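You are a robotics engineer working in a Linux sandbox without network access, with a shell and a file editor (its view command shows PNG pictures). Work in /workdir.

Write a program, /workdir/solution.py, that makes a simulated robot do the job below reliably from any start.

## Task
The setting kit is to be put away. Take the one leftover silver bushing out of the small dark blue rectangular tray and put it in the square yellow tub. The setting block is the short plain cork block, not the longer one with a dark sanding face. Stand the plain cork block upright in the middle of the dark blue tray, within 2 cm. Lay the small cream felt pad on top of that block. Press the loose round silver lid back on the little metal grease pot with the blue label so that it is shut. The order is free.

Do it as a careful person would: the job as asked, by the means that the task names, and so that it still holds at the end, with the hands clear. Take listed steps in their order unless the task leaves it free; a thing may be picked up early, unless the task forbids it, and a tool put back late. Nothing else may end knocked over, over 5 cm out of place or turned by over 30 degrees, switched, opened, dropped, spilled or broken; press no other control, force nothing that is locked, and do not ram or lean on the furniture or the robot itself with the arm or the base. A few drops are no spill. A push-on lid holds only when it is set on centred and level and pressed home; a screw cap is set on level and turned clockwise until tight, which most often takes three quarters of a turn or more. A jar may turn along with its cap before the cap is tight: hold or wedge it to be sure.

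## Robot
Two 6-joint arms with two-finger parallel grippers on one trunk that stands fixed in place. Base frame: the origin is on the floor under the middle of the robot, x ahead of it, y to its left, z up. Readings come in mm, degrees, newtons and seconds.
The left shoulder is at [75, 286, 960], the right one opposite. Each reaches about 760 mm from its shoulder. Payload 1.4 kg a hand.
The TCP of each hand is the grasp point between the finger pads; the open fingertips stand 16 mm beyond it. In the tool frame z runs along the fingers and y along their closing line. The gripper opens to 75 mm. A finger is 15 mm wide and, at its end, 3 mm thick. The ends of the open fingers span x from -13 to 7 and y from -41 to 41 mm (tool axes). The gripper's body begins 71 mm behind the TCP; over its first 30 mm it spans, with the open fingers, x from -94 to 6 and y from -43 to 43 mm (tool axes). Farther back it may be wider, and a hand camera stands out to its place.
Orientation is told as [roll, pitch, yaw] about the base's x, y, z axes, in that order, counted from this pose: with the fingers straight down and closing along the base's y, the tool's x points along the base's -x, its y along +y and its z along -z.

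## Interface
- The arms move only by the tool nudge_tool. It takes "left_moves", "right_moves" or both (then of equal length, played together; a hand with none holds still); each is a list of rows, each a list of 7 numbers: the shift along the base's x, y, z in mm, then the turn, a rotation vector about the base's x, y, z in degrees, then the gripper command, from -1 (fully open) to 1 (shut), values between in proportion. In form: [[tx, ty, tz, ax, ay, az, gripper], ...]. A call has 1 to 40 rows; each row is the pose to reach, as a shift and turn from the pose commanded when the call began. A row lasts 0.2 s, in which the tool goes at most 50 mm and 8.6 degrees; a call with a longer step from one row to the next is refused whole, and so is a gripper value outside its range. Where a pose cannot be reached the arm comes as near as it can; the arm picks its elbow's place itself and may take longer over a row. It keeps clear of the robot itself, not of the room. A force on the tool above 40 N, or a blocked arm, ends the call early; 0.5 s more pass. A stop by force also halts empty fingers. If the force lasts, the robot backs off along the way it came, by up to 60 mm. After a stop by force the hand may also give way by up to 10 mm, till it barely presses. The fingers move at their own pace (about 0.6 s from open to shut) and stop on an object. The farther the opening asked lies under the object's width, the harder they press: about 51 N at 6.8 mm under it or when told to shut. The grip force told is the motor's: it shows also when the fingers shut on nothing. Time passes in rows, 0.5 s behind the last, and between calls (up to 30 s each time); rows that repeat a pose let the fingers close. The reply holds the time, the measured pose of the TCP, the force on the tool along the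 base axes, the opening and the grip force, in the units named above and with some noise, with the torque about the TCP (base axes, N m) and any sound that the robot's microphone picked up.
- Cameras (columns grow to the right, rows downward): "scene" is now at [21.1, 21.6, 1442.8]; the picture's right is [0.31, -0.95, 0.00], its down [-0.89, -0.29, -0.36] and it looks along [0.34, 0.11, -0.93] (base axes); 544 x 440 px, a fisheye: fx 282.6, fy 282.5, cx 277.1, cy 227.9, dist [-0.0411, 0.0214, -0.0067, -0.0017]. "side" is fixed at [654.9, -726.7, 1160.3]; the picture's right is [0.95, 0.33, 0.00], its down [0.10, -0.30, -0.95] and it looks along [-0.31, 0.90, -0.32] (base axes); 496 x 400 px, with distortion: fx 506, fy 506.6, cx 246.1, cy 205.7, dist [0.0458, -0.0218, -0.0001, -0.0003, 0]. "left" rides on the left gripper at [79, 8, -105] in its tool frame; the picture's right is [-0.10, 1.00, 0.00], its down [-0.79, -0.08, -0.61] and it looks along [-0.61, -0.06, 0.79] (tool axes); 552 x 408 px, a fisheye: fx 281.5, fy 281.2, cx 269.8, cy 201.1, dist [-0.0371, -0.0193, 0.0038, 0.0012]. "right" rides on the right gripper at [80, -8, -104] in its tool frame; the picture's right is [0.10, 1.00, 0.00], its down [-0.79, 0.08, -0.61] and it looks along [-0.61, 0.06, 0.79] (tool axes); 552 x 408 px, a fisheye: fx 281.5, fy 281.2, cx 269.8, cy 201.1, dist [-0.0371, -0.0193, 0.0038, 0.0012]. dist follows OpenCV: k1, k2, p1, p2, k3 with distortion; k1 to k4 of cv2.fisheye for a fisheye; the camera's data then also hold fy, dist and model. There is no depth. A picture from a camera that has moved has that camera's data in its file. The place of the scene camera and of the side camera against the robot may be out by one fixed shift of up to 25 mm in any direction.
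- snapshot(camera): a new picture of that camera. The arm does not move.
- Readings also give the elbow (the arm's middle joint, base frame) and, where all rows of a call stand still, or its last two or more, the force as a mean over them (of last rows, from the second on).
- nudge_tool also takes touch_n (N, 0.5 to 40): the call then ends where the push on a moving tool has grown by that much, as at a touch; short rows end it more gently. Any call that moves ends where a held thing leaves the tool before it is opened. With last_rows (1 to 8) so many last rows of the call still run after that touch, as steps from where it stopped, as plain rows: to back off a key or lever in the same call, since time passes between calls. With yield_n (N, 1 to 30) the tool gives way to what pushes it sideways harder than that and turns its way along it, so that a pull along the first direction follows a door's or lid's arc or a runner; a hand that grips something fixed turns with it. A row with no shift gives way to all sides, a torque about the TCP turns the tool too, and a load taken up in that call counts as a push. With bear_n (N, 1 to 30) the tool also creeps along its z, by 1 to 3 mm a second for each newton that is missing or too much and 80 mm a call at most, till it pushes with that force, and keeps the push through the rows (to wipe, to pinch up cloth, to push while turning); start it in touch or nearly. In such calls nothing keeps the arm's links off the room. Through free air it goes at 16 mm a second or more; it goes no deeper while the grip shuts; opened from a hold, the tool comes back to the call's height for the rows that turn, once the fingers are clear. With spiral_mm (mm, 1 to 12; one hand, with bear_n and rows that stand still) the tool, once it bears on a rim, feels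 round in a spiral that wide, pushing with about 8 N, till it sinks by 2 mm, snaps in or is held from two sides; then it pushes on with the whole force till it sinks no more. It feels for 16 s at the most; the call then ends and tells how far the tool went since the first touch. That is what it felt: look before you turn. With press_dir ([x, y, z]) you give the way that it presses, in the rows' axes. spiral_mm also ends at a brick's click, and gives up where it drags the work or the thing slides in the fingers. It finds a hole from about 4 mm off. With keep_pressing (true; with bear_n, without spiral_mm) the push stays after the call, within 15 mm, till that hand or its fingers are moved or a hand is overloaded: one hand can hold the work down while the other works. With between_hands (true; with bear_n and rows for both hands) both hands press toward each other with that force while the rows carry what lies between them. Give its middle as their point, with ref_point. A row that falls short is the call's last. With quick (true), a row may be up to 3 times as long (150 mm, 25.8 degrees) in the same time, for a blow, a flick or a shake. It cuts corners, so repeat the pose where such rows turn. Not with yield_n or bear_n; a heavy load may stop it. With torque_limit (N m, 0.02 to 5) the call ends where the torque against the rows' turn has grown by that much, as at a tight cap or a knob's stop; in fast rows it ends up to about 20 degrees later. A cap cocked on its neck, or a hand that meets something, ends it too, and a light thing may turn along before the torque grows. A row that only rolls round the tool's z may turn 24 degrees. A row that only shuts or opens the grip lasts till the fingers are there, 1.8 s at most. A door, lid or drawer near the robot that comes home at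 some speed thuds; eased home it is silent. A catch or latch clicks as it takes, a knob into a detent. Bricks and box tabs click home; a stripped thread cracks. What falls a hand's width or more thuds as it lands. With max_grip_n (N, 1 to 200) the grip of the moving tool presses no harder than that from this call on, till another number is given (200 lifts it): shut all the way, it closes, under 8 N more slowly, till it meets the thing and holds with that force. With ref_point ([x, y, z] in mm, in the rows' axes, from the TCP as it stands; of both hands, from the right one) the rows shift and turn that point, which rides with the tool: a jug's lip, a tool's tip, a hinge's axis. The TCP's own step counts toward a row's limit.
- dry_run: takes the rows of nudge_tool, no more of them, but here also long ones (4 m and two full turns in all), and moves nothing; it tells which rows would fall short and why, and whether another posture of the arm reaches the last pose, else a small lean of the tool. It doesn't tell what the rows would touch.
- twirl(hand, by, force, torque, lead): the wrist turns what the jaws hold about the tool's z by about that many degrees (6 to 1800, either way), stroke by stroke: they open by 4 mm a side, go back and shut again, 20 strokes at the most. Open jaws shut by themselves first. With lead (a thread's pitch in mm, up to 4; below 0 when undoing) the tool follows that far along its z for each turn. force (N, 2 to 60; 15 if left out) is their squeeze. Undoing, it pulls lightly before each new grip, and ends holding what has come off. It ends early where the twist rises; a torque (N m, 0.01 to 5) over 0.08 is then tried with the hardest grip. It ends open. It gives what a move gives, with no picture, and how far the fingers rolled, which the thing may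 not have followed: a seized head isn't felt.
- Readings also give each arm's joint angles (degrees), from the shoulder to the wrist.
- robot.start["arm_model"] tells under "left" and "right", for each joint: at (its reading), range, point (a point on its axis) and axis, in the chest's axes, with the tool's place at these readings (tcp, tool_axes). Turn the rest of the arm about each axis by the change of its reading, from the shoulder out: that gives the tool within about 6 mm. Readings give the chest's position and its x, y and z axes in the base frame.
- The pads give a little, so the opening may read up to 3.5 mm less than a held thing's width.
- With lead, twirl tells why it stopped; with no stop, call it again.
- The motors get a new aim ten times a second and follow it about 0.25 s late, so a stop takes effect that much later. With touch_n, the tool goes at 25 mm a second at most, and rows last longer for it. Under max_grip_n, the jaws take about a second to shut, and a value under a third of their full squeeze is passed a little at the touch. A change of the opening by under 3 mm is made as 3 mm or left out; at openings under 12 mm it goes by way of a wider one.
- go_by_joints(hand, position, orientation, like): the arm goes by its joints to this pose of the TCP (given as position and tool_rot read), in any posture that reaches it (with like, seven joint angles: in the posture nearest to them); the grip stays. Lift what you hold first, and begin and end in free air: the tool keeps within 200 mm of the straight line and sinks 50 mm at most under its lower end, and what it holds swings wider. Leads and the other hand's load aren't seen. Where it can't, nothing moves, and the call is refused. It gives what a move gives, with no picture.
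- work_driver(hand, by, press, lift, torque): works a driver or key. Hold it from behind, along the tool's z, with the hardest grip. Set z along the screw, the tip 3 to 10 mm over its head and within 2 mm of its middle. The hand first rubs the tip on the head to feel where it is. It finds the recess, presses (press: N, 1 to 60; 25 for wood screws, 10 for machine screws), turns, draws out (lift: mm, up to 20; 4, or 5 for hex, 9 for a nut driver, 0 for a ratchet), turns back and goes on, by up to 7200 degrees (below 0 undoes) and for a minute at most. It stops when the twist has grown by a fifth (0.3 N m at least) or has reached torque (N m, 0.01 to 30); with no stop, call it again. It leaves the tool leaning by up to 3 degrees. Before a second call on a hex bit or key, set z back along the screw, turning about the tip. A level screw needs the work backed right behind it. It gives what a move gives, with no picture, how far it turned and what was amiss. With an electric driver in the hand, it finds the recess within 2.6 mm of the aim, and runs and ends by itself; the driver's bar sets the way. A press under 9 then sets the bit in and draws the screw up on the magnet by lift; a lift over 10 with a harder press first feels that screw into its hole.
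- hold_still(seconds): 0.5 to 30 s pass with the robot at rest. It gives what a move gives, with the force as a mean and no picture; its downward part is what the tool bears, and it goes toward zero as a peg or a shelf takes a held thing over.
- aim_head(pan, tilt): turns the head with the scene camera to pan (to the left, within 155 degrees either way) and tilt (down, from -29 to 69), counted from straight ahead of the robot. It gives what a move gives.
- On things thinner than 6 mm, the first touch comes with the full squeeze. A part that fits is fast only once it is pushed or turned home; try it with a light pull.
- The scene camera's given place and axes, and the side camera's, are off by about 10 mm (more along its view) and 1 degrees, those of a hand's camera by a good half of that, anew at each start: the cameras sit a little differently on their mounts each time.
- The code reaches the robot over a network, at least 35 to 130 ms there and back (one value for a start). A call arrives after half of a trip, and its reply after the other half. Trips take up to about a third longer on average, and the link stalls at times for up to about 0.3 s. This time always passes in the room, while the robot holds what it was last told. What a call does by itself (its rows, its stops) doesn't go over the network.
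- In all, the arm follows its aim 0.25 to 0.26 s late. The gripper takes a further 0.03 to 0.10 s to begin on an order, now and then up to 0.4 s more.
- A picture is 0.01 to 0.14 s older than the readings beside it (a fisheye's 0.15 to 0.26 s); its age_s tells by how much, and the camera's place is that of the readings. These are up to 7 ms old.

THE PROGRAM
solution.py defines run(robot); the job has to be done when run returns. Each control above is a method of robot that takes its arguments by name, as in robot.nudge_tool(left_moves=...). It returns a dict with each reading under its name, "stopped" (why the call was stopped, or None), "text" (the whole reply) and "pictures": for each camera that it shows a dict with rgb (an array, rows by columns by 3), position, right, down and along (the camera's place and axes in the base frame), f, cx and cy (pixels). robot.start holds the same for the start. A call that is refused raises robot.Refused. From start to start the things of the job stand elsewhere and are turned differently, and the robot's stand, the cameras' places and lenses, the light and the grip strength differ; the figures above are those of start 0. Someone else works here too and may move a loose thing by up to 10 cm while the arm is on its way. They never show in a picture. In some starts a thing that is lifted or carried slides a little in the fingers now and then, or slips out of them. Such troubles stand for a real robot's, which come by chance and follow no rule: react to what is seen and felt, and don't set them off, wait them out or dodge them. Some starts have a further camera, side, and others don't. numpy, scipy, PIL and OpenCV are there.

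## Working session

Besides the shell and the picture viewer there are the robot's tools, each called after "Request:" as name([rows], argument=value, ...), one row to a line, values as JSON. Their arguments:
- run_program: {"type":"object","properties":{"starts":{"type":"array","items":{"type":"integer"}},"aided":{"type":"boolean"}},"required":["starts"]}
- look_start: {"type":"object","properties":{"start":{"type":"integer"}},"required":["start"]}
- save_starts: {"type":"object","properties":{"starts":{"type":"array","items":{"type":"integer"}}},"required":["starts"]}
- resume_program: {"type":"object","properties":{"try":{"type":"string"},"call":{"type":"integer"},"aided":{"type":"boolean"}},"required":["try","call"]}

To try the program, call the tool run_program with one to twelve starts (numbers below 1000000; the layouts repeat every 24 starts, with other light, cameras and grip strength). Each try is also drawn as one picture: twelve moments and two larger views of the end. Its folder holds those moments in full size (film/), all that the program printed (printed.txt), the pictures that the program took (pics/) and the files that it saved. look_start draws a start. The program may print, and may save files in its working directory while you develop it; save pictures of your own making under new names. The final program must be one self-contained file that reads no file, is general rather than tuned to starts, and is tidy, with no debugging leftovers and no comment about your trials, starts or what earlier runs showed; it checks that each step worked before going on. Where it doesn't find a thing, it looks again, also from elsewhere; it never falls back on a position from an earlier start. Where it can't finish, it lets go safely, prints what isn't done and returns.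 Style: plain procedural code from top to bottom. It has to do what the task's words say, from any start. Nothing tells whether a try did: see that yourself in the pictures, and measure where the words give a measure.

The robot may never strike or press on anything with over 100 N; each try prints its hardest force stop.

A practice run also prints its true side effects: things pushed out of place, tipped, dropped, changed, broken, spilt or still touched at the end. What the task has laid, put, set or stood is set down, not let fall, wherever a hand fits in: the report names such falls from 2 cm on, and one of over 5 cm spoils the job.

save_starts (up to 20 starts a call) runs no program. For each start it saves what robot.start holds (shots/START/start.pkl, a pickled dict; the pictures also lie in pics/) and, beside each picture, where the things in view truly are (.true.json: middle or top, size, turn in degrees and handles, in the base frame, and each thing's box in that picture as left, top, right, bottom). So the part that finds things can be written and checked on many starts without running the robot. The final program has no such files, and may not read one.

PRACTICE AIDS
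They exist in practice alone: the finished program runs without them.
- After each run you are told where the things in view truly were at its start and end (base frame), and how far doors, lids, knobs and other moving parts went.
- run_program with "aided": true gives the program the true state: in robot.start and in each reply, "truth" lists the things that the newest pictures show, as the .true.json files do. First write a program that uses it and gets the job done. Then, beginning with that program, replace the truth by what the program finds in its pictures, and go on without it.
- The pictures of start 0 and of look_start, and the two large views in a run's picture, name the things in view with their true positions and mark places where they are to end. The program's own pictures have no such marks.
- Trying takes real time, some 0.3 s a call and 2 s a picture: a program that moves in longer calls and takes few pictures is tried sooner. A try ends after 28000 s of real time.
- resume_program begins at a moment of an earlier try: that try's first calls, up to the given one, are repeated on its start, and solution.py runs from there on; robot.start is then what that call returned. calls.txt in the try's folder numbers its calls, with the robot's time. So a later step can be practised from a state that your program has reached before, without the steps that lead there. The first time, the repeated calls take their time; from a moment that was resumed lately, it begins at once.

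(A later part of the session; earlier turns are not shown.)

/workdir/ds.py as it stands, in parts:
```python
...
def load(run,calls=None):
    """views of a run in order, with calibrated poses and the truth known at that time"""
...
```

```bash
cd /workdir; cat src/c_cal.py src/z_dev.py
```

```text
# ---------------------------------------------------------------- where the hands truly are

BENCH = np.float32(np.stack(np.meshgrid(np.arange(220, 820), np.arange(-560, 480), [BENCH_Z], indexing="ij"), -1)[:, :, 0])


def read_pose(reading, hand):
    return frame(reading[hand + "_position"], turn("xyz", reading[hand + "_tool_rot"]) @ FINGERS_DOWN)


def camera_mount(view, tool):
    """The camera's true pose in tool axes, from the open fingers in its picture."""
    local = dict(view, pose=np.linalg.inv(tool) @ view["pose"])
    fingers = coarse_fit(local, "fingers", np.eye(4), grid(16, 2, 3), [0])
    fingers = coarse_fit(local, "fingers", fingers, grid(5, 1, 3), [0])
    fit = fine_fit(local, "fingers", fingers, [0.4, 0.4, 0.4, 8, 8, 8])
    return np.linalg.inv(fit["pose"]) @ local["pose"]


def error_terms(arm, joints, tool):
    """How joint offsets, sag, a wrong mount and a shift of the arm would turn and move the camera in this posture."""
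    rates = forward(arm, joints)[1] * np.radians(1)
    lever = (tool @ arm["mount"])[:3, 3] - tool[:3, 3]
    twists = np.vstack([rates[:3], rates[3:] + np.cross(rates[:3].T, lever).T])
    offsets = (twists - arm["drift at home"]) * [0.7, 0.7, 1, 4, 2.5, 2.5]
    mount = np.kron(np.diag([np.radians(0.4), 2.0]), tool[:3, :3])
    return {"hand": arm["hand"], "joints": np.array(joints), "twists": twists,
            "terms": np.c_[offsets, twists * np.abs(rates[5]) / 10, mount, 4 * np.eye(6)[:, 3:]]}


def kinship(one, other):
    """The prior covariance between the camera's errors in two postures."""
    if one["hand"] != other["hand"]:
        return np.zeros((6, 6))
    near = np.exp(-np.sum((one["joints"] - other["joints"]) ** 2) / (2 * 35 ** 2))
    shared = one["terms"] @ other["terms"].T + 0.3 ** 2 * near * one["twists"] @ other["twists"].T
    if one is other:
        shared += 0.12 ** 2 * one["twists"] @ one["twists"].T + np.diag([0.001] * 3 + [0.3] * 3) ** 2
    return shared


def true_pose(arm, joints, tool):
    """Where the tool truly is when it is read at this pose and these joint angles."""
    here = error_terms(arm, joints, tool)
    error = sum((kinship(here, shot) @ shot["pull"] for shot in arm["chart"]["shots"]), np.zeros(6))
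    return stepped(tool @ arm["mount"], error) @ np.linalg.inv(arm["mount"])


def bench_pixels(view):
    coarse = np.float32(project(view, BENCH[::4, ::4]))
    return cv2.warpAffine(coarse, np.array([[4.0, 0, 0], [0, 4.0, 0]]), BENCH.shape[1::-1], borderMode=cv2.BORDER_REPLICATE)


def bare_wood(view):
    """All that the calibration keeps of a view: where it shows bare wood, and how bright that is."""
    bright, green, blue = cv2.split(blur(view["colour"], 1))
    wood = (green < -0.07) & (blue < -0.12) & (green - blue < 0.22) & (bright > -0.9) & (view["free"] > 0)
    return {"lens": view["lens"], "bare": cv2.erode(np.uint8(wood), np.ones((5, 5))),
            "bright": np.float16(view["colour"][..., 0])}


def flatten_grain(shot):
    """Lays the bare wood of a shot out flat, one pixel to the mm, and keeps only its grain."""
    pixels, eye = bench_pixels(shot), shot["pose"][:3, 3]
    wood = np.float32(sample(np.float32(shot["bare"]), pixels) > 0.99)
    wood *= (BENCH[..., 0] - eye[0]) ** 2 + (BENCH[..., 1] - eye[1]) ** 2 < (1.9 * (eye[2] - BENCH_Z)) ** 2
    bright = sample(np.float32(shot["bright"]), pixels) * wood
    fine, broad = (blur(bright, sigma) / (blur(wood, sigma) + 1e-4) for sigma in (1, 5))
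    shot.update(grain=np.int8(np.round(800 * np.clip(fine - broad, -0.15, 0.15) * wood)), wood=wood > 0, laid=shot["pose"])


def match_grain(one, other, reach):
    """Patches of grain found in both shots: their rays in the first, and weighted cross axes in the second."""
    (rx, ry), hx, hy, rays, crosses = reach, 24, 14, [], []
    shared = cv2.blur(np.float32(one["wood"] & other["wood"]), (2 * hy + 1, 2 * hx + 1))
    for i in range(hx + rx, len(BENCH) - hx - rx, hx):
        for j in range(hy + ry, BENCH.shape[1] - hy - ry, 2 * hy):
            patch = np.float32(one["grain"][i - hx:i + hx + 1, j - hy:j + hy + 1])
            if shared[i, j] < 0.85 or patch.std() < 6.4:
                continue
            area = np.float32(other["grain"][i - hx - rx:i + hx + rx + 1, j - hy - ry:j + hy + ry + 1])
            likeness = cv2.matchTemplate(area, patch, cv2.TM_CCOEFF_NORMED)
            u, v = np.unravel_index(likeness.argmax(), likeness.shape)
            if likeness[u, v] < 0.75 or not (2 <= u <= 2 * rx - 2 and 2 <= v <= 2 * ry - 2):
                continue
            rows, steps = likeness[u - 2:u + 3], np.arange(-2, 3)
            top = rows[:, v - 1:v + 2].argmax(1) + v - 1
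            left, middle, right = (rows[steps + 2, top + k] for k in (-1, 0, 1))
            bend = np.maximum(2 * middle - left - right, 1e-4)
            side = (right - left) / (2 * bend)
            crest, course = np.polyfit(steps, middle + bend * side ** 2 / 2, 2), np.polyfit(steps, top + side, 1)
            if crest[0] > -1e-5:
                continue
            ahead, noise = np.clip(-crest[1] / (2 * crest[0]), -2, 2), (1.01 - middle[2]) / 30
            sx, sy = np.sqrt(noise / (-2 * crest[0]) + 0.1), np.sqrt(noise / bend[2] + 0.01)
            ray = BENCH[i, j] + [u + ahead - rx, np.polyval(course, ahead) - ry, 0] - other["laid"][:3, 3]
            cross = np.array([[1 / sx, 0], [-course[0] / sy, 1 / sy]]) @ np.c_[np.eye(2), -ray[:2] / ray[2]]
            rays.append((BENCH[i, j] - one["laid"][:3, 3]) @ one["laid"][:3, :3])
            crosses.append(cross @ other["laid"][:3, :3] * np.linalg.norm(ray))
    return np.array(rays), np.array(crosses)


def adjust(chart, tolerances):
    """Finds the errors of all the shots that best fit the grain matches and the prior."""
    shots, prior = chart["shots"], np.linalg.inv(chart["kinship"])
    errors = np.concatenate([shot["error"] for shot in shots])
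    for tolerance in tolerances:
        normal, slope = prior.copy(), -prior @ errors
        for (a, b), (rays, crosses) in chart["matches"].items():
            first, second = shots[a]["pose"], shots[b]["pose"]
            reach = rays @ first[:3, :3].T
            reach *= (BENCH_Z - first[2, 3]) / reach[:, 2:]
            sight = first[:3, 3] + reach - second[:3, 3]
            length = np.linalg.norm(sight, axis=1)[:, None, None]
            across = crosses @ second[:3, :3].T / length
            miss = across @ sight[..., None]
            across -= miss * sight[:, None] / length ** 2
            slide = across @ (np.eye(3) - (reach / reach[:, 2:])[..., None] * UP)
            rates = np.concatenate([-slide @ skew(reach), slide, across @ skew(sight), -across], 2).reshape(-1, 12)
            weight = np.repeat(1 / (3 + 3 * np.sum(miss ** 2, (1, 2)) / tolerance ** 2), 2)
            both = np.r_[6 * a:6 * a + 6, 6 * b:6 * b + 6]
            normal[np.ix_(both, both)] += rates.T * weight @ rates
            slope[both] -= rates.T @ (weight * miss.ravel())
        errors += np.linalg.solve(normal, slope)
        for shot, error, pull in zip(shots, errors.reshape(-1, 6), (prior @ errors).reshape(-1, 6)):
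            shot.update(error=error.copy(), pull=pull, pose=stepped(shot["as read"], error))


def partners(shots, shot, hand):
    """The numbers of this hand's other shots that share wood with the shot, from the most to the least."""
    overlaps = {i: np.sum(other["wood"][::4, ::4] & shot["wood"][::4, ::4]) for i, other in enumerate(shots)
                if other["hand"] == hand and other is not shot}
    return [i for i in sorted(overlaps, key=overlaps.get, reverse=True) if overlaps[i] > 300]


def link(chart, pairs, reach, tolerances=(16, 8, 4, 2, 2, 2)):
    """Matches the grain in these pairs of shots, within so many mm, and adjusts the chart to it."""
    for pair in pairs:
        shots = [chart["shots"][i] for i in pair]
        for shot in shots:
            if np.abs(step_between(shot["laid"], shot["pose"]) * [250, 250, 250, 1, 1, 1]).max() > 1.5:
                flatten_grain(shot)
        rays, crosses = match_grain(*shots, reach)
        chart["matches"].pop(pair, None)
        if len(rays) > 3:
            chart["matches"][pair] = rays, crosses
    adjust(chart, tolerances)


def register(arm, view):
    """Adds a shot of the bench, from a view, to the chart. The shot comes to hold the view's true pose."""
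    chart, joints, tool = arm["chart"], view["joints"], view["tool"]
    shots, count = chart["shots"], len(chart["shots"])
    shot = {**bare_wood(view), **error_terms(arm, joints, tool), "as read": tool @ arm["mount"],
            "pose": true_pose(arm, joints, tool) @ arm["mount"]}
    shot["error"] = step_between(shot["as read"], shot["pose"])
    shots.append(shot)
    row = np.hstack([kinship(shot, other) for other in shots])
    chart["kinship"] = np.block([[chart["kinship"], row[:, :-6].T], [row]])
    flatten_grain(shot)
    for reach in ((8, 6),) if chart["joined"] else ((16, 14), (8, 4)):
        own = partners(shots, shot, arm["hand"])
        others = partners(shots, shot, arm["other"]["hand"])[:1] if chart["joined"] else []
        link(chart, [(i, count) for i in {*own[:2], *own[2::3][:2], *{count - 1} & {*own}, *others}], reach)
    shot["matched"] = any(pair[1] == count for pair in chart["matches"])
    return shot


def join_hands(chart):
    """Brings the two hands' shots into one frame by the grain that both have seen."""
    shots = chart["shots"]
    pairs = [(i, j) for j, shot in enumerate(shots) if shot["hand"] == "left" for i in partners(shots, shot, "right")[:2]]
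    link(chart, pairs, (32, 32), (400, 200, 100, 50, 25, 12, 6, 3))
    link(chart, pairs, (8, 6))
    chart["joined"] = True


def new_arm(robot, hand, chart, things):
    """All that is known of one arm. Both arms share the chart of the bench and the things' poses."""
    model = robot.start["arm_model"][hand]
    axes = np.array(model["axis"])[JOINTS]
    arm = {"robot": robot, "hand": hand, "side": 1 if hand == "left" else -1, "chart": chart, "things": things,
           "chest": np.array(robot.start["chest position"]), "home joints": np.array(model["at"]),
           "home": frame(model["tcp"], Rotation.from_matrix(np.array(model["tool_axes"]).T).as_matrix()),
           "axes": axes / np.linalg.norm(axes, axis=1, keepdims=True), "points": np.array(model["point"])[JOINTS],
           "ends": np.array(model["range"])[JOINTS], "mount": np.eye(4), "opening": 75, "load": None, "snapped": False,
           "failures": []}
    arm["ends"][2, 0] = LEAST_BEND
    arm["drift at home"] = forward(arm, model["at"])[1] * np.radians(1) * np.c_[[0, 0, 0, 1, 1, 1]]
    note(arm, robot.start)
    arm["aim"] = arm["tool"]
    return arm


def new_arms(robot):
    chart, things = {"shots": [], "matches": {}, "kinship": np.zeros((0, 0)), "joined": False}, {}
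    right, left = (new_arm(robot, hand, chart, things) for hand in ("right", "left"))
    right["other"], left["other"] = left, right
    return [right, left]


def note(arm, reply):
    hand = arm["hand"]
    arm.update(tool=read_pose(reply, hand), joints=np.array(reply[hand + "_joint angles"]),
               width=reply[hand + "_gripper_width"], snapped=arm["snapped"] or "snap" in str(reply.get("heard")))


def hand_pose(arm):
    return true_pose(arm, arm["joints"], arm["tool"])


def girth(name, held):
    """A thing's width between the fingers."""
    return np.ptp(carried(held, ring(*SHAPES[name][-1]))[:, 1])


def holding(arm):
    return arm["width"] > girth(arm["load"], arm["held"]) - 4.5


# ================================================================ development harness
import pickle, time, traceback
np.set_printoptions(precision=1, suppress=True, linewidth=200)
NM = {'tray': 'bit tray', 'tub': 'parts tub', 'block': 'plain cork block', 'pad': 'felt pad', 'pot': 'grease pot',
      'lid': 'lid', 'bushing': 'tuner bushing', 'sanding block': 'sanding block'}
DEV = {'truth': {}, 'log': [], 'n': 0}
ARMS = []
DROP = [] # DROP


def TRUTH():
    out = {}
    for n, k in NM.items():
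        t = DEV['truth'].get(k)
        if t:
            out[n] = upright([*t['centre'][:2], t['foot_top_z'][0]], t['yaw'] + {'block': 90, 'pad': -4.5}.get(n, 0))
    return out


def ERR(arm, goal):
    return step_between(goal, hand_pose(arm)) * [57.3, 57.3, 57.3, 1, 1, 1]


def FORCE(arm):
    return np.array(DEV['log'][-1][2].get(arm['hand'] + '_ft_force'))


def SOUND(arm):
    return [l for l in DEV['log'][-1][2]['text'].split('\n') if not l.startswith(('time', 'left', 'right', 'chest', 'head', 'truth', 'stops so far'))]


class Proxy:
    def __init__(self, robot):
        self.robot, self.start, self.Refused = robot, robot.start, robot.Refused
        self.keep('start', {}, robot.start)

    def keep(self, name, args, reply):
        for t in reply.get('truth') or []:
            DEV['truth'][t['name']] = t
        light = {k: v for k, v in reply.items() if k != 'pictures'}
        light['pictures'] = {c: {k: v for k, v in p.items() if k != 'rgb'} for c, p in (reply.get('pictures') or {}).items()}
        DEV['log'].append((name, args, light, [(a['load'], a.get('held'), a['opening']) for a in ARMS[::-1]]))
        if reply.get('stopped'):
            print('  STOP', len(DEV['log']) - 1, reply['stopped'])
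        if reply.get('heard'):
            print('heard', reply['heard'], len(DEV['log']) - 1, end='; ')

    def __getattr__(self, name):
        def call(**args):
            key = [k for k in args if k.endswith('_moves')]
            load = [a['load'] for a in ARMS if a['load']]
            if key and load and load[0] + '@' in DROP and DEV.get('hover') and DEV['log'][-1][0] == 'snapshot' and DEV['log'][-2][3] == DEV['log'][-1][3] and any(l[0] for l in DEV['log'][-2][3]):
                DROP.remove(load[0] + '@')
                rows = [[0] * 6 + [0.5 if load[0] == 'bushing' else -0.6]] * 3 + [[0] * 6 + [1.0]] * 8
                reply = dict(self.robot.nudge_tool(**{key[0]: rows}), stopped='emulated slip of ' + load[0])
            elif key and load and load[0] in DROP and np.linalg.norm(args[key[0]][-1][:2]) > 50:
                DROP.remove(load[0])
                rows = args[key[0]]
                cut = int(np.random.default_rng().uniform(0.15, 0.6) * len(rows))
                rows = rows[:cut] + [r[:6] + [0.5 if load[0] == 'bushing' else -0.6] for r in rows[cut:cut + 3]]
                rows += [rows[-1][:6] + [1.0]] * 8
                reply = dict(self.robot.nudge_tool(**{key[0]: rows}), stopped='emulated slip of ' + load[0])
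            else:
                reply = getattr(self.robot, name)(**args)
            self.keep(name, args, reply)
            return reply
        return call


_run, _snap, _new_arm, _reach, _press, _look, _take, _put, _grip, _register, _leave = run, snap, new_arm, reach, press, look, take, bring, grip, register, leave
TRACE = []


def T(*a):
    TRACE.append(f"{len(DEV['log']) - 1:4d} " + ' '.join(str(x) for x in a))


def new_arm(*a):
    ARMS.append(_new_arm(*a))
    return ARMS[-1]


def snap(arm):
    view = _snap(arm)
    view['call'] = len(DEV['log']) - 1
    view['load'], view['held'], view['things'] = arm['load'], arm.get('held'), dict(arm['things'])
    return view


def reach(arm, goal, *a):
    n = len(DEV['log'])
    r = _reach(arm, goal, *a)
    DEV['goal'] = goal
    if len(DEV['log']) > n:
        T('   reach', a, goal[:3, 3].round(), 'calls', len(DEV['log']) - n, 'err', ERR(arm, goal), 'F', FORCE(arm), 'w', arm['width'], SOUND(arm) or '')
    return r


def press(arm, f):
    r = _press(arm, f)
    T('   press', f, 'err', ERR(arm, DEV['goal']), 'F', FORCE(arm), SOUND(arm) or '')
    return r


def grip(arm, o, **k):
    r = _grip(arm, o, **k)
    T('   grip', round(o), 'w', arm['width'], 'err', ERR(arm, DEV['goal']), SOUND(arm) or '')
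    return r


def look(arm, *w):
    before = dict(arm['things'])
    r = _look(arm, *w)
    T('   look', w, sorted(r), {n: step_between(before[n], p)[3:] for n, p in arm['things'].items() if n in before and np.abs(before[n] - p).max() > 2} or '')
    return r


def register(arm, view):
    shot = _register(arm, view)
    shot.update({k: view[k] for k in ('call', 'width', 'tool', 'load', 'held', 'things')})
    if not shot['matched'] and arm['chart']['joined']:
        T('   unmatched')
    if view['load']:
        local = dict(view, pose=arm["mount"])
        held = coarse_fit(local, arm["load"], arm["held"], grid(6, 1)[:, [0, 2, 1]], [0])
        r = fine_fit(local, arm["load"], held, [0.3, 8, 0.3, 4, 0.5, 4])
        T('   load', step_between(arm['held'], r['pose']) * [57, 57, 57, 1, 1, 1], 'support %.2f shown %.2f miss %.2f' % (r['support'], r['shown'], r['miss']))
    return shot


_lower = lower


def lower(arm, name, goal):
    r = _lower(arm, name, goal)
    if not r:
        print('lower failed', name, len(DEV['log']), end='; ')
    return r


def leave(arm, name):
    r = _leave(arm, name)
    T('LEFT', name, r)
    if not r:
        print('leave failed', name, len(DEV['log']), end='; ')
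    return r


_look_round = look_round


def look_round(arm, name, place):
    T('ROUND', name, place)
    r = _look_round(arm, name, place)
    print('round', name, r, len(DEV['log']), end='; ')
    return r


def take(arm, name, held):
    T('TAKE', name, arm['hand'])
    r = _take(arm, name, held)
    if not r:
        print('take failed', name, len(DEV['log']), end='; ')
    return r


def bring(arm, name, spot):
    T('PUT', name)
    DEV['hover'] = True
    r = _put(arm, name, spot)
    DEV['hover'] = False
    if r is None:
        print('put failed', name, len(DEV['log']), end='; ')
    return r


def run(robot):
    t0 = time.process_time()
    try:
        _run(Proxy(robot))
    except Exception:
        traceback.print_exc(file=__import__('sys').stdout)
    views = {a['hand']: {'mount': a['mount'], 'views': [{k: v[k] for k in ('pose', 'call', 'width', 'tool', 'joints', 'load', 'held', 'things')} for v in a['chart']['shots'] if v['hand'] == a['hand']]} for a in ARMS}
    pickle.dump({'log': DEV['log'], 'views': views}, open('log.pkl', 'wb'))
    open('trace.txt', 'w').write('\n'.join(TRACE) + '\n')
    print('calls', len(DEV['log']), 'pictures', len(ARMS[0]['chart']['shots']), 'cpu', round(time.process_time() - t0), 'MB', __import__('resource').getrusage(0).ru_maxrss // 1024, 'snap', sum('snap' in l[2]['text'].replace('snapshot', '') for l in DEV['log']))
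```

```bash
cd /workdir; ./mk.sh; grep -n "^DROP" solution.py; cat mk.sh; cat res.py | head -50
```

```text
1218:DROP = ''.split()
#!/bin/bash
cd /workdir; cat src/[a-w]_*.py > lib.py; cat lib.py src/z_dev.py | sed "s/^DROP = .*/DROP = '$1'.split()/" > solution.py
import sys,glob
for d in sorted(glob.glob(f'runs/{sys.argv[1]}_*')): print(d[5:],open(d+'/printed.txt').read()[:300].strip())
```

Request:
run_program(starts=[58,59,60,61,62,63,64,65,66], aided=true)

```text
start 58: the program ran to its end; ended at 413 s after 185 calls; force stops 0; side effects: none; picture: runs/019_start58/film.png
truly, at the start (base frame, mm): tuner bushing middle [299.0, -43.0, 775.0], turned 76.0 degrees; parts tub middle [571.0, -137.0, 795.0], turned 88.0 degrees; plain cork block middle [298.0, -129.0, 782.0], turned -159.0 degrees; bit tray middle [300.0, -30.0, 769.0], turned 14.0 degrees; felt pad middle [466.0, -216.0, 762.0], turned 77.0 degrees; grease pot middle [363.0, 52.0, 776.0], turned -154.0 degrees; lid middle [420.0, 180.0, 765.0], turned -90.0 degrees
truly, at the end (base frame, mm): tuner bushing middle [573.0, -139.0, 771.0], turned -32.0 degrees; parts tub middle [571.0, -137.0, 795.0], turned 88.0 degrees; plain cork block middle [301.0, -29.0, 790.0], turned -84.0 degrees; bit tray middle [300.0, -30.0, 769.0], turned 14.0 degrees; felt pad middle [297.0, -29.0, 815.0], turned 11.0 degrees; grease pot middle [362.0, 52.0, 776.0], turned -156.0 degrees; guitar pick middle [583.0, 384.0, 761.0], turned -40.0 degrees; guitar pick middle [598.0, 441.0, 761.0], turned -90.0 degrees; guitar pick middle [581.0, 258.0, 761.0], turned 60.0 degrees; sanding block middle [620.0, -380.0, 773.0], turned -20.0 degrees; guitar pick middle [609.0, 328.0,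 761.0], turned 10.0 degrees; lid middle [362.0, 52.0, 792.0], turned -79.0 degrees; cross screwdriver middle [600.0, -610.0, 775.0], turned -82.0 degrees; guitar jack plug middle [680.0, 378.0, 767.0], turned 177.0 degrees
lower failed lid 62; round lid True 73; heard snap 99; round bushing True 106; calls 186 pictures 41 cpu 58 MB 312 snap 1

start 59: the program ran to its end; ended at 295 s after 135 calls; force stops 0; side effects: none; picture: runs/019_start59/film.png
truly, at the start (base frame, mm): tuner bushing middle [347.0, -78.0, 775.0], turned -140.0 degrees; parts tub middle [551.0, -216.0, 795.0], turned 59.0 degrees; plain cork block middle [424.0, -188.0, 782.0], turned 53.0 degrees; bit tray middle [339.0, -87.0, 769.0], turned 158.0 degrees; felt pad middle [405.0, -271.0, 762.0], turned 47.0 degrees; grease pot middle [306.0, 30.0, 776.0], turned -147.0 degrees; lid middle [420.0, 130.0, 765.0], turned -90.0 degrees; guitar pick middle [581.0, 208.0, 761.0], turned 60.0 degrees; sanding block middle [620.0, -430.0, 773.0], turned -20.0 degrees
truly, at the end (base frame, mm): tuner bushing middle [559.0, -222.0, 769.0], turned 53.0 degrees; parts tub middle [551.0, -216.0, 795.0], turned 59.0 degrees; plain cork block middle [338.0, -88.0, 790.0], turned 75.0 degrees; bit tray middle [339.0, -87.0, 769.0], turned 158.0 degrees; felt pad middle [334.0, -87.0, 815.0], turned -10.0 degrees; grease pot middle [307.0, 29.0, 776.0], turned -147.0 degrees; guitar pick middle [583.0, 334.0, 761.0], turned -40.0 degrees; guitar pick middle [598.0, 391.0, 761.0], turned -90.0 degrees; sanding block middle [620.0, -430.0, 773.0], turned -20.0 degrees; guitar pick middle [609.0, 278.0, 761.0], turned 10.0 degrees; guitar pick middle [581.0, 208.0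, 761.0], turned 60.0 degrees; lid middle [307.0, 29.0, 792.0], turned -103.0 degrees; cross screwdriver middle [600.0, -660.0, 775.0], turned -82.0 degrees; guitar jack plug middle [680.0, 328.0, 767.0], turned 177.0 degrees
truly, parts that move: guitar bass knob turns from 0 (shut) to 300 (open) degrees: 300 at the start, 300 to 300 on the way, 300 at the end
heard snap 57; calls 136 pictures 34 cpu 53 MB 311 snap 1

start 60: the program ran to its end; ended at 1883 s after 628 calls; force stops 1, the hardest at 40 N; side effects: yellow tub was pushed out of place; picture: runs/019_start60/film.png
truly, at the start (base frame, mm): tuner bushing middle [488.0, 22.0, 775.0], turned 105.0 degrees; parts tub middle [640.0, -116.0, 795.0], turned 164.0 degrees; plain cork block middle [421.0, -203.0, 782.0], turned 150.0 degrees; bit tray middle [483.0, 34.0, 769.0], turned 43.0 degrees; felt pad middle [505.0, -130.0, 762.0], turned -45.0 degrees; grease pot middle [363.0, 128.0, 776.0], turned 32.0 degrees; lid middle [470.0, 230.0, 765.0], turned -90.0 degrees
truly, at the end (base frame, mm): tuner bushing middle [583.0, -82.0, 767.0], turned 114.0 degrees; parts tub middle [688.0, -100.0, 795.0], turned 167.0 degrees; plain cork block middle [491.0, 32.0, 790.0], turned 134.0 degrees; bit tray middle [484.0, 33.0, 769.0], turned 44.0 degrees; felt pad middle [495.0, 32.0, 815.0], turned 46.0 degrees; grease pot middle [362.0, 127.0, 776.0], turned 31.0 degrees; lid middle [362.0, 127.0, 792.0], turned -108.0 degrees; guitar pick middle [631.0, 308.0, 761.0], turned 60.0 degrees; cross screwdriver middle [650.0, -560.0, 775.0], turned -82.0 degrees; sanding block middle [670.0, -330.0, 773.0], turned -20.0 degrees
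truly, parts that move: amp tone knob turns from 0 (shut) to 300 (open) degrees: 150 at the start, 150 to 150 on the way, 150 at the end; amp power switch turns from -24 (shut) to 24 (open) degrees: -24 at the start, -24 to -24 on the way, -24 at the end; amp volume knob turns from 0 (shut) to 300 (open) degrees: 0 at the start, 0 to 0 on the way, 0 at the end
heard snap 52; round bushing True 58; put failed bushing 77; put failed bushing 78;   STOP 78 stopped in row 4 (right hand): the force on the tool passed its limit at 40 N (the readings are from after the stop); the commanded pose is now the measured one
put failed bushing 79; put failed bushing 80; round bushing False 99; round bushing False 114; round bushing False 199; lower failed block 306; round block True 328; take failed pad 383; take failed pad 388; take failed pad 409; take failed pad 423; take failed pad 430; take failed pad 444; take failed pad 455; take failed pad 476; take failed pad 481; take failed pad 491; take failed pad 516; take failed pad 524; round pad True 551; take failed pad 551; take failed pad 565; take failed pad 572; take failed pad 588; take failed pad 597; not done: the bushing is not in its place at the tub
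calls 629 pictures 126 cpu 162 MB 478 snap 1

start 61: the program ran to its end; ended at 318 s after 148 calls; force stops 0; side effects: none; picture: runs/019_start61/film.png
truly, at the start (base frame, mm): tuner bushing middle [519.0, -115.0, 775.0], turned 63.0 degrees; parts tub middle [630.0, -182.0, 795.0], turned -69.0 degrees; plain cork block middle [404.0, -303.0, 782.0], turned 48.0 degrees; bit tray middle [523.0, -103.0, 769.0], turned 1.0 degrees; felt pad middle [498.0, -194.0, 762.0], turned -24.0 degrees; grease pot middle [541.0, 148.0, 776.0], turned -7.0 degrees; lid middle [470.0, 180.0, 765.0], turned -90.0 degrees
truly, at the end (base frame, mm): tuner bushing middle [642.0, -197.0, 769.0], turned 13.0 degrees; parts tub middle [630.0, -182.0, 795.0], turned -69.0 degrees; plain cork block middle [522.0, -103.0, 790.0], turned 89.0 degrees; bit tray middle [523.0, -103.0, 769.0], turned 1.0 degrees; felt pad middle [524.0, -101.0, 815.0], turned 6.0 degrees; grease pot middle [541.0, 150.0, 776.0], turned -6.0 degrees; lid middle [541.0, 150.0, 792.0], turned -91.0 degrees; guitar pick middle [633.0, 384.0, 761.0], turned -40.0 degrees; guitar pick middle [648.0, 441.0, 761.0], turned -90.0 degrees; guitar pick middle [631.0, 258.0, 761.0], turned 60.0 degrees; sanding block middle [670.0, -380.0, 773.0], turned -20.0 degrees; guitar pick middle [659.0, 328.0, 761.0], turned 10.0 degrees
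truly, parts that move: amp volume knob turns from 0 (shut) to 300 (open) degrees: 0 at the start, 0 to 0 on the way, 0 at the end; amp tone knob turns from 0 (shut) to 300 (open) degrees: 150 at the start, 150 to 150 on the way, 150 at the end
heard snap 53; round bushing True 61; take failed pad 120; calls 149 pictures 37 cpu 52 MB 309 snap 1

start 62: the program ran to its end; ended at 319 s after 143 calls; force stops 0; side effects: none; picture: runs/019_start62/film.png
truly, at the start (base frame, mm): tuner bushing middle [358.0, -43.0, 775.0], turned -93.0 degrees; parts tub middle [602.0, -165.0, 795.0], turned -39.0 degrees; plain cork block middle [340.0, -284.0, 782.0], turned -98.0 degrees; bit tray middle [360.0, -55.0, 769.0], turned -155.0 degrees; felt pad middle [479.0, -43.0, 762.0], turned -141.0 degrees; grease pot middle [334.0, 63.0, 776.0], turned 49.0 degrees; lid middle [420.0, 180.0, 765.0], turned -90.0 degrees; sanding block middle [620.0, -380.0, 773.0], turned -20.0 degrees; guitar pick middle [581.0, 258.0, 761.0], turned 60.0 degrees
truly, at the end (base frame, mm): tuner bushing middle [595.0, -172.0, 771.0], turned -156.0 degrees; parts tub middle [602.0, -165.0, 795.0], turned -39.0 degrees; plain cork block middle [360.0, -55.0, 790.0], turned -66.0 degrees; bit tray middle [360.0, -55.0, 769.0], turned -155.0 degrees; felt pad middle [358.0, -55.0, 815.0], turned -147.0 degrees; grease pot middle [333.0, 63.0, 776.0], turned 49.0 degrees; lid middle [333.0, 63.0, 792.0], turned -121.0 degrees; guitar pick middle [581.0, 258.0, 761.0], turned 60.0 degrees; sanding block middle [620.0, -380.0, 773.0], turned -20.0 degrees; cross screwdriver middle [600.0, -610.0, 775.0], turned -82.0 degrees; guitar jack plug middle [680.0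, 378.0, 767.0], turned 177.0 degrees
truly, parts that move: amp tone knob turns from 0 (shut) to 300 (open) degrees: 150 at the start, 150 to 150 on the way, 150 at the end; amp volume knob turns from 0 (shut) to 300 (open) degrees: 0 at the start, 0 to 0 on the way, 0 at the end
heard snap 57; round bushing True 64; calls 144 pictures 35 cpu 53 MB 312 snap 1

start 63: the program ran to its end; ended at 316 s after 145 calls; force stops 0; side effects: none; picture: runs/019_start63/film.png
truly, at the start (base frame, mm): tuner bushing middle [385.0, -37.0, 775.0], turned 124.0 degrees; parts tub middle [624.0, -259.0, 795.0], turned -2.0 degrees; plain cork block middle [425.0, -307.0, 782.0], turned -37.0 degrees; bit tray middle [376.0, -28.0, 769.0], turned 62.0 degrees; felt pad middle [560.0, -116.0, 762.0], turned -124.0 degrees; grease pot middle [528.0, 187.0, 776.0], turned 31.0 degrees; lid middle [470.0, 180.0, 765.0], turned -90.0 degrees; guitar pick middle [631.0, 258.0, 761.0], turned 60.0 degrees; guitar pick middle [633.0, 384.0, 761.0], turned -40.0 degrees; guitar pick middle [659.0, 328.0, 761.0], turned 10.0 degrees
truly, at the end (base frame, mm): tuner bushing middle [625.0, -259.0, 771.0], turned 113.0 degrees; parts tub middle [624.0, -259.0, 795.0], turned -2.0 degrees; plain cork block middle [377.0, -27.0, 790.0], turned -29.0 degrees; bit tray middle [376.0, -28.0, 769.0], turned 62.0 degrees; felt pad middle [378.0, -22.0, 815.0], turned -115.0 degrees; grease pot middle [528.0, 187.0, 776.0], turned 31.0 degrees; lid middle [528.0, 187.0, 792.0], turned -91.0 degrees; guitar pick middle [633.0, 384.0, 761.0], turned -40.0 degrees; guitar pick middle [648.0, 441.0, 761.0], turned -90.0 degrees; guitar pick middle [631.0, 258.0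, 761.0], turned 60.0 degrees; sanding block middle [670.0, -380.0, 773.0], turned -20.0 degrees; guitar pick middle [659.0, 328.0, 761.0], turned 10.0 degrees
heard snap 57; round bushing True 64; calls 146 pictures 35 cpu 50 MB 310 snap 1

start 64: the program ran to its end; ended at 323 s after 141 calls; force stops 0; side effects: none; picture: runs/019_start64/film.png
truly, at the start (base frame, mm): tuner bushing middle [300.0, 27.0, 775.0], turned -164.0 degrees; parts tub middle [567.0, -163.0, 795.0], turned 152.0 degrees; plain cork block middle [348.0, -158.0, 782.0], turned -8.0 degrees; bit tray middle [289.0, 22.0, 769.0], turned 134.0 degrees; felt pad middle [416.0, -157.0, 762.0], turned 179.0 degrees; grease pot middle [512.0, 60.0, 776.0], turned -72.0 degrees; lid middle [420.0, 230.0, 765.0], turned -90.0 degrees; sanding block middle [620.0, -330.0, 773.0], turned -20.0 degrees
truly, at the end (base frame, mm): tuner bushing middle [574.0, -174.0, 769.0], turned -22.0 degrees; parts tub middle [567.0, -163.0, 795.0], turned 152.0 degrees; plain cork block middle [289.0, 22.0, 790.0], turned 44.0 degrees; bit tray middle [289.0, 22.0, 769.0], turned 134.0 degrees; felt pad middle [291.0, 21.0, 815.0], turned -38.0 degrees; grease pot middle [509.0, 61.0, 776.0], turned -72.0 degrees; cross screwdriver middle [600.0, -560.0, 775.0], turned -82.0 degrees; sanding block middle [620.0, -330.0, 773.0], turned -20.0 degrees; flat screwdriver middle [655.0, -560.0, 775.0], turned -86.0 degrees; guitar jack plug middle [680.0, 428.0, 767.0], turned 177.0 degrees; lid middle [509.0, 61.0, 792.0], turned -106.0 degrees
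truly, parts that move: amp volume knob turns from 0 (shut) to 300 (open) degrees: 0 at the start, 0 to 0 on the way, 0 at the end
heard snap 56; round bushing True 62; calls 142 pictures 35 cpu 53 MB 310 snap 1

start 65: the program ran to its end; ended at 294 s after 131 calls; force stops 0; side effects: none; picture: runs/019_start65/film.png
truly, at the start (base frame, mm): tuner bushing middle [413.0, -104.0, 775.0], turned -117.0 degrees; parts tub middle [542.0, -207.0, 795.0], turned -101.0 degrees; plain cork block middle [395.0, -288.0, 782.0], turned -162.0 degrees; bit tray middle [409.0, -116.0, 769.0], turned -179.0 degrees; felt pad middle [361.0, -208.0, 762.0], turned -58.0 degrees; grease pot middle [481.0, 160.0, 776.0], turned -167.0 degrees; lid middle [420.0, 180.0, 765.0], turned -90.0 degrees; guitar pick middle [581.0, 258.0, 761.0], turned 60.0 degrees; guitar pick middle [583.0, 384.0, 761.0], turned -40.0 degrees; guitar pick middle [609.0, 328.0, 761.0], turned 10.0 degrees; guitar pick middle [598.0, 441.0, 761.0], turned -90.0 degrees; sanding block middle [620.0, -380.0, 773.0], turned -20.0 degrees
truly, at the end (base frame, mm): tuner bushing middle [542.0, -204.0, 769.0], turned 118.0 degrees; parts tub middle [542.0, -207.0, 795.0], turned -101.0 degrees; plain cork block middle [408.0, -116.0, 790.0], turned -92.0 degrees; bit tray middle [409.0, -116.0, 769.0], turned -179.0 degrees; felt pad middle [408.0, -116.0, 815.0], turned 7.0 degrees; grease pot middle [482.0, 159.0, 776.0], turned -166.0 degrees; lid middle [482.0, 159.0, 792.0], turned -91.0 degrees; guitar pick middle [583.0, 384.0, 761.0], turned -40.0 degrees; guitar pick middle [598.0, 441.0, 761.0], turned -90.0 degrees; sanding block middle [620.0, -380.0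, 773.0], turned -20.0 degrees; guitar pick middle [581.0, 258.0, 761.0], turned 60.0 degrees; guitar pick middle [609.0, 328.0, 761.0], turned 10.0 degrees; cross screwdriver middle [600.0, -610.0, 775.0], turned -82.0 degrees; guitar jack plug middle [680.0, 378.0, 767.0], turned 177.0 degrees
heard snap 56; calls 132 pictures 34 cpu 49 MB 312 snap 1

start 66: the program ran to its end; ended at 329 s after 153 calls; force stops 0; side effects: none; picture: runs/019_start66/film.png
truly, at the start (base frame, mm): tuner bushing middle [477.0, -67.0, 775.0], turned -21.0 degrees; parts tub middle [618.0, -236.0, 795.0], turned 106.0 degrees; plain cork block middle [363.0, -207.0, 782.0], turned -124.0 degrees; bit tray middle [489.0, -69.0, 769.0], turned -83.0 degrees; felt pad middle [562.0, -346.0, 762.0], turned 170.0 degrees; grease pot middle [401.0, 113.0, 776.0], turned 133.0 degrees; lid middle [470.0, 130.0, 765.0], turned -90.0 degrees; guitar pick middle [633.0, 334.0, 761.0], turned -40.0 degrees; guitar pick middle [631.0, 208.0, 761.0], turned 60.0 degrees; guitar pick middle [659.0, 278.0, 761.0], turned 10.0 degrees; guitar pick middle [648.0, 391.0, 761.0], turned -90.0 degrees
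truly, at the end (base frame, mm): tuner bushing middle [625.0, -234.0, 771.0], turned -11.0 degrees; parts tub middle [618.0, -236.0, 795.0], turned 106.0 degrees; plain cork block middle [487.0, -69.0, 790.0], turned -172.0 degrees; bit tray middle [489.0, -69.0, 769.0], turned -83.0 degrees; felt pad middle [485.0, -67.0, 815.0], turned -77.0 degrees; grease pot middle [402.0, 113.0, 776.0], turned 133.0 degrees; lid middle [402.0, 113.0, 792.0], turned -108.0 degrees; guitar pick middle [633.0, 334.0, 761.0], turned -40.0 degrees; guitar pick middle [648.0, 391.0, 761.0], turned -90.0 degrees; sanding block middle [670.0, -430.0, 773.0], turned -20.0 degrees; guitar pick middle [659.0, 278.0, 761.0], turned 10.0 degrees; guitar pick middle [631.0, 208.0, 761.0], turned 60.0 degrees
truly, parts that move: guitar bass knob turns from 0 (shut) to 300 (open) degrees: 300 at the start, 300 to 300 on the way, 300 at the end; amp volume knob turns from 0 (shut) to 300 (open) degrees: 0 at the start, 0 to 0 on the way, 0 at the end; amp power switch turns from -24 (shut) to 24 (open) degrees: -24 at the start, -24 to -24 on the way, -24 at the end
heard snap 63; round bushing True 69; calls 154 pictures 35 cpu 51 MB 310 snap 1
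```

```bash
cd /workdir; awk '$1>=56 && $1<=100' runs/019_start60/trace.txt | cut -c1-260; ls runs/019_start60/pics | head -40
```

```text
  57    look ('bushing',) ['block', 'bushing', 'pad', 'tray', 'tub'] 
  57 TAKE bushing right
  60    reach (4.0,) [481.  35. 850.] calls 1 err [-0.1  0.6  0.3 -1.6 -1.3 -2. ] F [-3.  -5.9 -1. ] w 30.4 
  61    look ('bushing',) ['block', 'bushing', 'pad', 'tray'] 
  64    reach (2,) [481.  36. 807.] calls 3 err [-0.3  0.2 -0.  -0.3 -0.4 -0.8] F [-0.6 -0.8 -1.7] w 30.4 
  65    look ('bushing',) ['bushing', 'tray'] 
  67    reach (2, 8) [481.  36. 802.] calls 2 err [ 0.1 -0.2  0.   1.   0.1 -0.1] F [ 1.5  3.2 -2.2] w 30.4 
  71    reach (1.0, 6, 4) [481.  36. 790.] calls 4 err [ 0.   0.1  0.   0.3  0.5 -0.4] F [ 1.7  2.4 -0.9] w 30.4 
  72    grip 0 w 6.6 err [-0.1  0.1  0.1 -0.4  0.2 -0.6] 
  73    look () ['bushing', 'tray'] 
  74    reach (8, 12) [480.  36. 819.] calls 1 err [-0.5  0.4 -0.  -0.4 -0.4 -3.7] F [-0.7 -1.8 -1.8] w 6.6 
  74 PUT bushing
  75    reach (10,) [480.  36. 886.] calls 1 err [ 0.9 -0.8 -0.   3.5  2.1  7.3] F [-0.8 -0.8 -0.9] w 6.6 
  76 PUT bushing
  77 PUT bushing
  78    reach (10,) [608. -86. 888.] calls 1 err [ -1.6   3.6  -0.  -13.2  -5.5 -22.2] F [-4.3 -2.6 -1.4] w 6.2 ['stopped in row 4 (right hand): the force on the tool passed its limit at 40 N (the readings are from after the stop); the commanded pose is now th
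  78 PUT bushing
  79    reach (10,) [595. -91. 888.] calls 1 err [ -1.1   2.4   0.  -11.3  -5.4 -21.5] F [-23.5 -11.4  -6.3] w 6.2 
  80    reach (10,) [584. -97. 889.] calls 1 err [ -0.7   1.6  -0.1  -4.8  -2.5 -28. ] F [-34.2 -17.9  -7.7] w 6.2 
  81    grip 14 w 14.4 err [ -0.7   1.6  -0.1  -4.7  -2.8 -27.9] 
  82    reach (8, 15, 3) [577. -98. 890.] calls 1 err [ -0.2   0.6   0.2  -1.1  -0.8 -29. ] F [-17.8  -9.   -6.8] w 14.4 
  83    reach (8, 8, 3) [577. -98. 890.] calls 1 err [ 0.7 -1.5 -0.1  3.8  1.3 -8.7] F [ 1.   0.1 -2.4] w 14.4 
  83 ROUND bushing [578.7 -99.3 860.9]
  85    reach (10,) [579. -99. 875.] calls 1 err [ 1.3 -0.6 -0.2  2.2  1.3  7.7] F [8.2 4.1 0.6] w 14.4 
  86    look ('bushing',) ['tray', 'tub'] {'tray': array([ 2.5, -1.3,  0. ])}
  88    reach (10,) [ 504. -128.  875.] calls 1 err [ 1.4 -0.4 -0.1  2.1  2.8  8.5] F [5.  2.2 0.7] w 14.4 
  89    look ('bushing',) ['pad', 'tray'] 
  92    reach (10,) [567.  14. 881.] calls 2 err [ 0.3 -0.2  0.  -0.1  0.8  1.2] F [ 0.4 -0.2  1.9] w 14.4 
  93    look ('bushing',) ['tub'] 
  95    reach (10,) [ 646. -191.  881.] calls 1 err [ 1.6 -0.8  0.3  2.   3.2  9.2] F [-3.  -0.3 -1. ] w 14.4 
  97    reach (10,) [ 646. -191.  875.] calls 2 err [0.1 0.1 0.  0.8 0.3 0.1] F [-2.6 -0.2  0.6] w 14.4 
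  98    look ('bushing',) ['tub'] 
  98 ROUND bushing [483.4  42.8 760. ]
000_left.json
000_left.png
000_right.json
000_right.png
000_scene.json
000_scene.png
000_side.json
000_side.png
004_right.json
004_right.png
007_right.json
007_right.png
009_right.json
009_right.png
012_right.json
012_right.png
014_right.json
014_right.png
017_right.json
017_right.png
021_left.json
021_left.png
024_left.json
024_left.png
026_left.json
026_left.png
029_left.json
029_left.png
031_left.json
031_left.png
034_left.json
034_left.png
038_left.json
038_left.png
040_left.json
040_left.png
049_left.json
049_left.png
054_left.json
054_left.png
```

View /workdir/runs/019_start60/film.png

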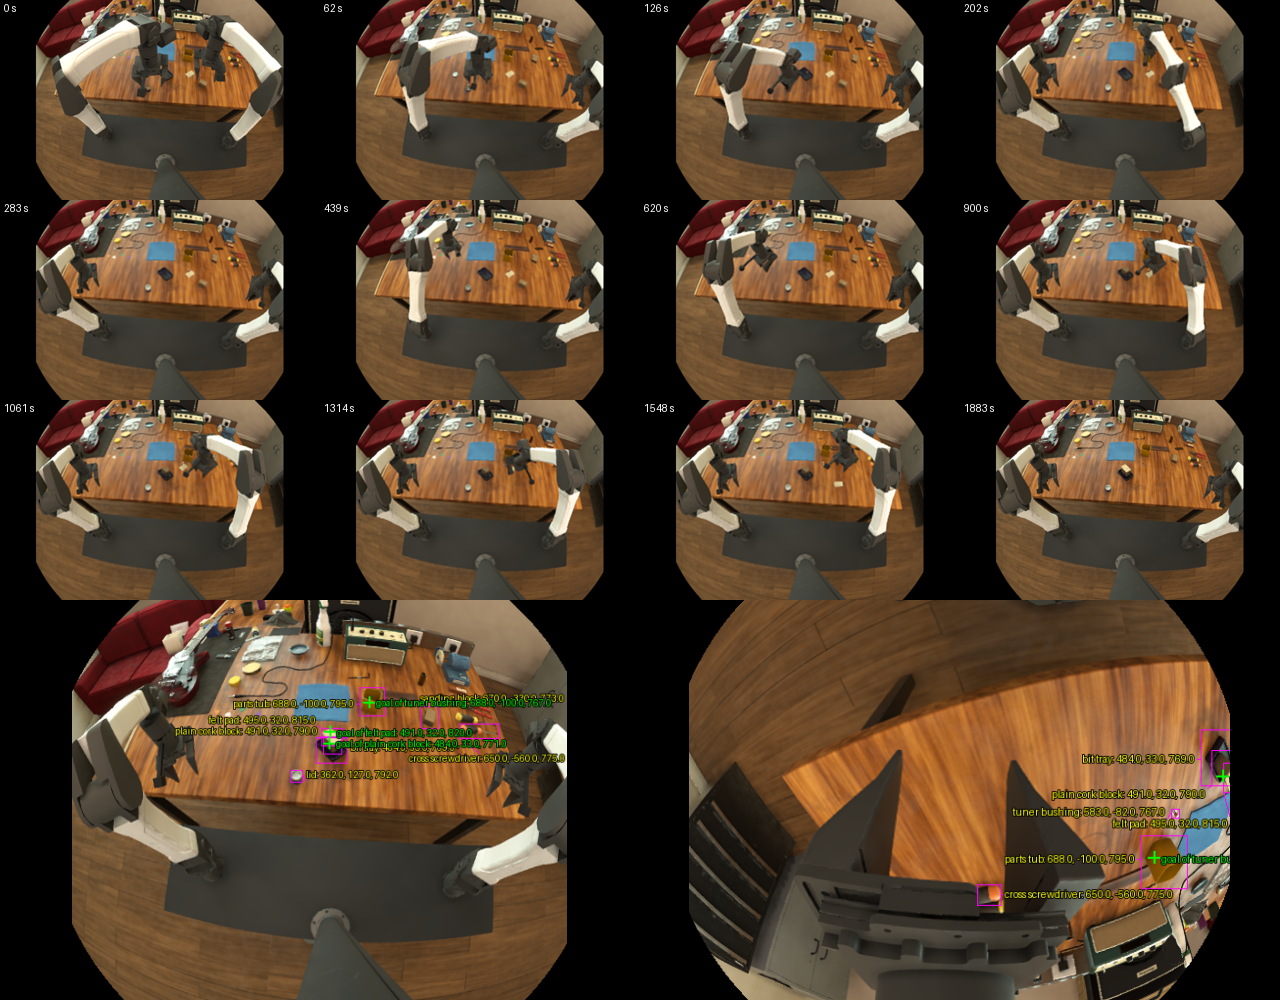

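```bash
cd /workdir; cat > t_calls.py <<'E'
import sys,pickle,numpy as np
np.set_printoptions(precision=1,suppress=True,linewidth=200)
d=pickle.load(open(f'runs/{sys.argv[1]}/log.pkl','rb'))['log']
for i in range(int(sys.argv[2]),int(sys.argv[3])+1):
    name,args,r,_=d[i]
    key=[k for k in args if k.endswith('_moves')]
    if not key: print(i,name); continue
    h=key[0].split('_')[0]
    extra=[l[:330] for l in r['text'].split('\n') if not l.startswith(('time','left','right','chest','head','truth','stops so far'))]
    print(i,h,'t',r['time'],'rows',len(args[key[0]]),np.array(args[key[0]][-1]),'pos',r[h+'_position'],'rot',r[h+'_tool_rot'],'J',np.array(r[h+'_joint angles']),'F',r[h+'_ft_force'],extra or '')
E
python3 t_calls.py 019_start60 73 86; python3 - <<'E'
import pickle
d=pickle.load(open('/workdir/runs/019_start60/log.pkl','rb'))['log']
last=None
for i,(n,a,r,_) in enumerate(d):
    for t in r.get('truth') or []:
        if t['name'] in('parts tub','felt pad'):
            c=(t['name'],[round(x) for x in t['centre']])
            last=last or {}
            if last.get(c[0])!=c[1]: print(i,c); last[c[0]]=c[1]
E
```

```text
73 snapshot
74 right t 181.8 rows 8 [ 1.6  1.7 36.1  0.5 -0.4 -0.   1. ] pos [476.0, 41.2, 824.1] rot [2.1, -40.8, -31.0] J [ 47.1  59.2   0.   54.7  53.3 129.1  72.7] F [-0.7, -1.8, -1.8] 
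75 right t 185.6 rows 10 [-0.6 -0.6 68.2 -0.3  0.3  0.   1. ] pos [478.6, 42.5, 901.0] rot [3.5, -41.0, -31.9] J [ 47.   57.4   0.   40.7  67.9 129.1  72.5] F [-0.8, -0.8, -0.9] 
76 right t 188.5 rows 15 [ 146.8 -147.7   -5.7   -0.3    6.4   15.2    1. ] pos [606.1, -80.9, 896.6] rot [0.5, -35.4, -17.6] J [ 25.8  67.    0.   23.1  62.4 113.1  37.5] F [-6.8, -3.0, -2.0] 
77 right t 192.0 rows 13 [ 18.7 -23.2   1.2  -0.2   0.4   2.5   1. ] pos [607.3, -86.6, 886.5] rot [-0.7, -34.3, -16.0] J [ 25.1  68.2   0.   22.5  62.5 112.3  36. ] F [-3.2, -1.7, -0.9] 
78 right t 195.5 rows 6 [-0.5 -0.2  7.1 -0.2  0.4  0.   1. ] pos [594.3, -91.9, 874.2] rot [-3.7, -31.2, -14.4] J [ 25.2  69.    0.   22.7  65.6 112.2  36.1] F [-4.3, -2.6, -1.4] ['stopped in row 4 (right hand): the force on the tool passed its limit at 40 N (the readings are from after the stop); the commanded pose is now the measured one']
79 right t 199.2 rows 9 [-0.6 -0.3 19.  -0.2  0.4  0.   1. ] pos [583.1, -97.2, 874.8] rot [-5.6, -29.1, -13.4] J [ 25.2  68.1   0.   23.8  68.  112.2  36. ] F [-23.5, -11.4, -6.3] 
80 right t 200.7 rows 10 [-0.6 -0.3 18.1 -0.2  0.4  0.   1. ] pos [578.4, -99.7, 868.2] rot [-6.8, -27.7, -12.9] J [ 25.1  68.8   0.   23.7  69.2 112.2  36.1] F [-34.2, -17.9, -7.7] 
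81 right t 202.3 rows 4 [0.  0.  0.  0.  0.  0.  0.6] pos [578.5, -100.0, 868.3] rot [-6.8, -27.7, -12.9] J [ 25.1  68.7   0.   23.8  69.2 112.2  36. ] F [-28.0, -12.7, -7.7] 
82 right t 204.4 rows 15 [-2.8  1.9 25.4 -0.2  0.3 -0.1  0.6] pos [575.5, -99.5, 868.1] rot [-7.2, -27.2, -12.5] J [ 25.3  68.8   0.   23.6  69.9 112.2  36.1] F [-17.8, -9.0, -6.8] 
83 right t 208.1 rows 27 [ 0.4  0.8 25.4  0.1 -0.2 -0.4  0.6] pos [580.1, -97.5, 888.8] rot [-5.6, -29.0, -13.6] J [ 25.3  71.6   0.   13.3  75.2 112.3  36.4] F [1.0, 0.1, -2.4] 
84 right t 211.7 rows 15 [ 0.4 -2.5  1.2  3.4  0.4 40.1  0.6] pos [581.9, -96.8, 894.4] rot [-0.6, -29.4, 23.4] J [21.3 52.1  0.  51.  47.5 89.5 -1.9] F [-1.5, -0.3, -1.3] 
85 right t 213.4 rows 5 [ 0.3 -1.3 -4.1 -0.3 -0.5  0.3  0.6] pos [582.7, -98.8, 891.1] rot [-0.7, -30.0, 24.0] J [21.  51.3  0.  53.4 45.4 89.3 -2.5] F [8.2, 4.1, 0.6] 
86 snapshot
0 ('parts tub', [640, -116, 795])
0 ('felt pad', [505, -130, 762])
375 ('felt pad', [504, -130, 762])
402 ('felt pad', [504, -131, 762])
404 ('felt pad', [505, -130, 762])
405 ('felt pad', [554, -88, 762])
406 ('felt pad', [555, -86, 762])
442 ('felt pad', [555, -87, 762])
443 ('felt pad', [559, -106, 762])
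444 ('felt pad', [553, -109, 762])
471 ('felt pad', [553, -108, 762])
474 ('felt pad', [541, -135, 762])
475 ('felt pad', [550, -142, 762])
476 ('felt pad', [544, -142, 762])
507 ('felt pad', [543, -143, 762])
511 ('parts tub', [688, -100, 795])
512 ('felt pad', [534, -147, 762])
513 ('felt pad', [452, -178, 762])
514 ('felt pad', [447, -180, 762])
516 ('felt pad', [431, -183, 762])
561 ('felt pad', [435, -182, 762])
563 ('felt pad', [419, -183, 762])
564 ('felt pad', [416, -184, 762])
584 ('felt pad', [401, -184, 762])
588 ('felt pad', [383, -184, 762])
609 ('felt pad', [384, -184, 762])
611 ('felt pad', [385, -185, 787])
612 ('felt pad', [386, -186, 847])
613 ('felt pad', [493, 28, 875])
614 ('felt pad', [493, 31, 870])
616 ('felt pad', [495, 33, 836])
617 ('felt pad', [492, 36, 823])
618 ('felt pad', [493, 36, 825])
619 ('felt pad', [492, 36, 823])
620 ('felt pad', [495, 34, 834])
622 ('felt pad', [496, 33, 821])
623 ('felt pad', [495, 32, 815])
```

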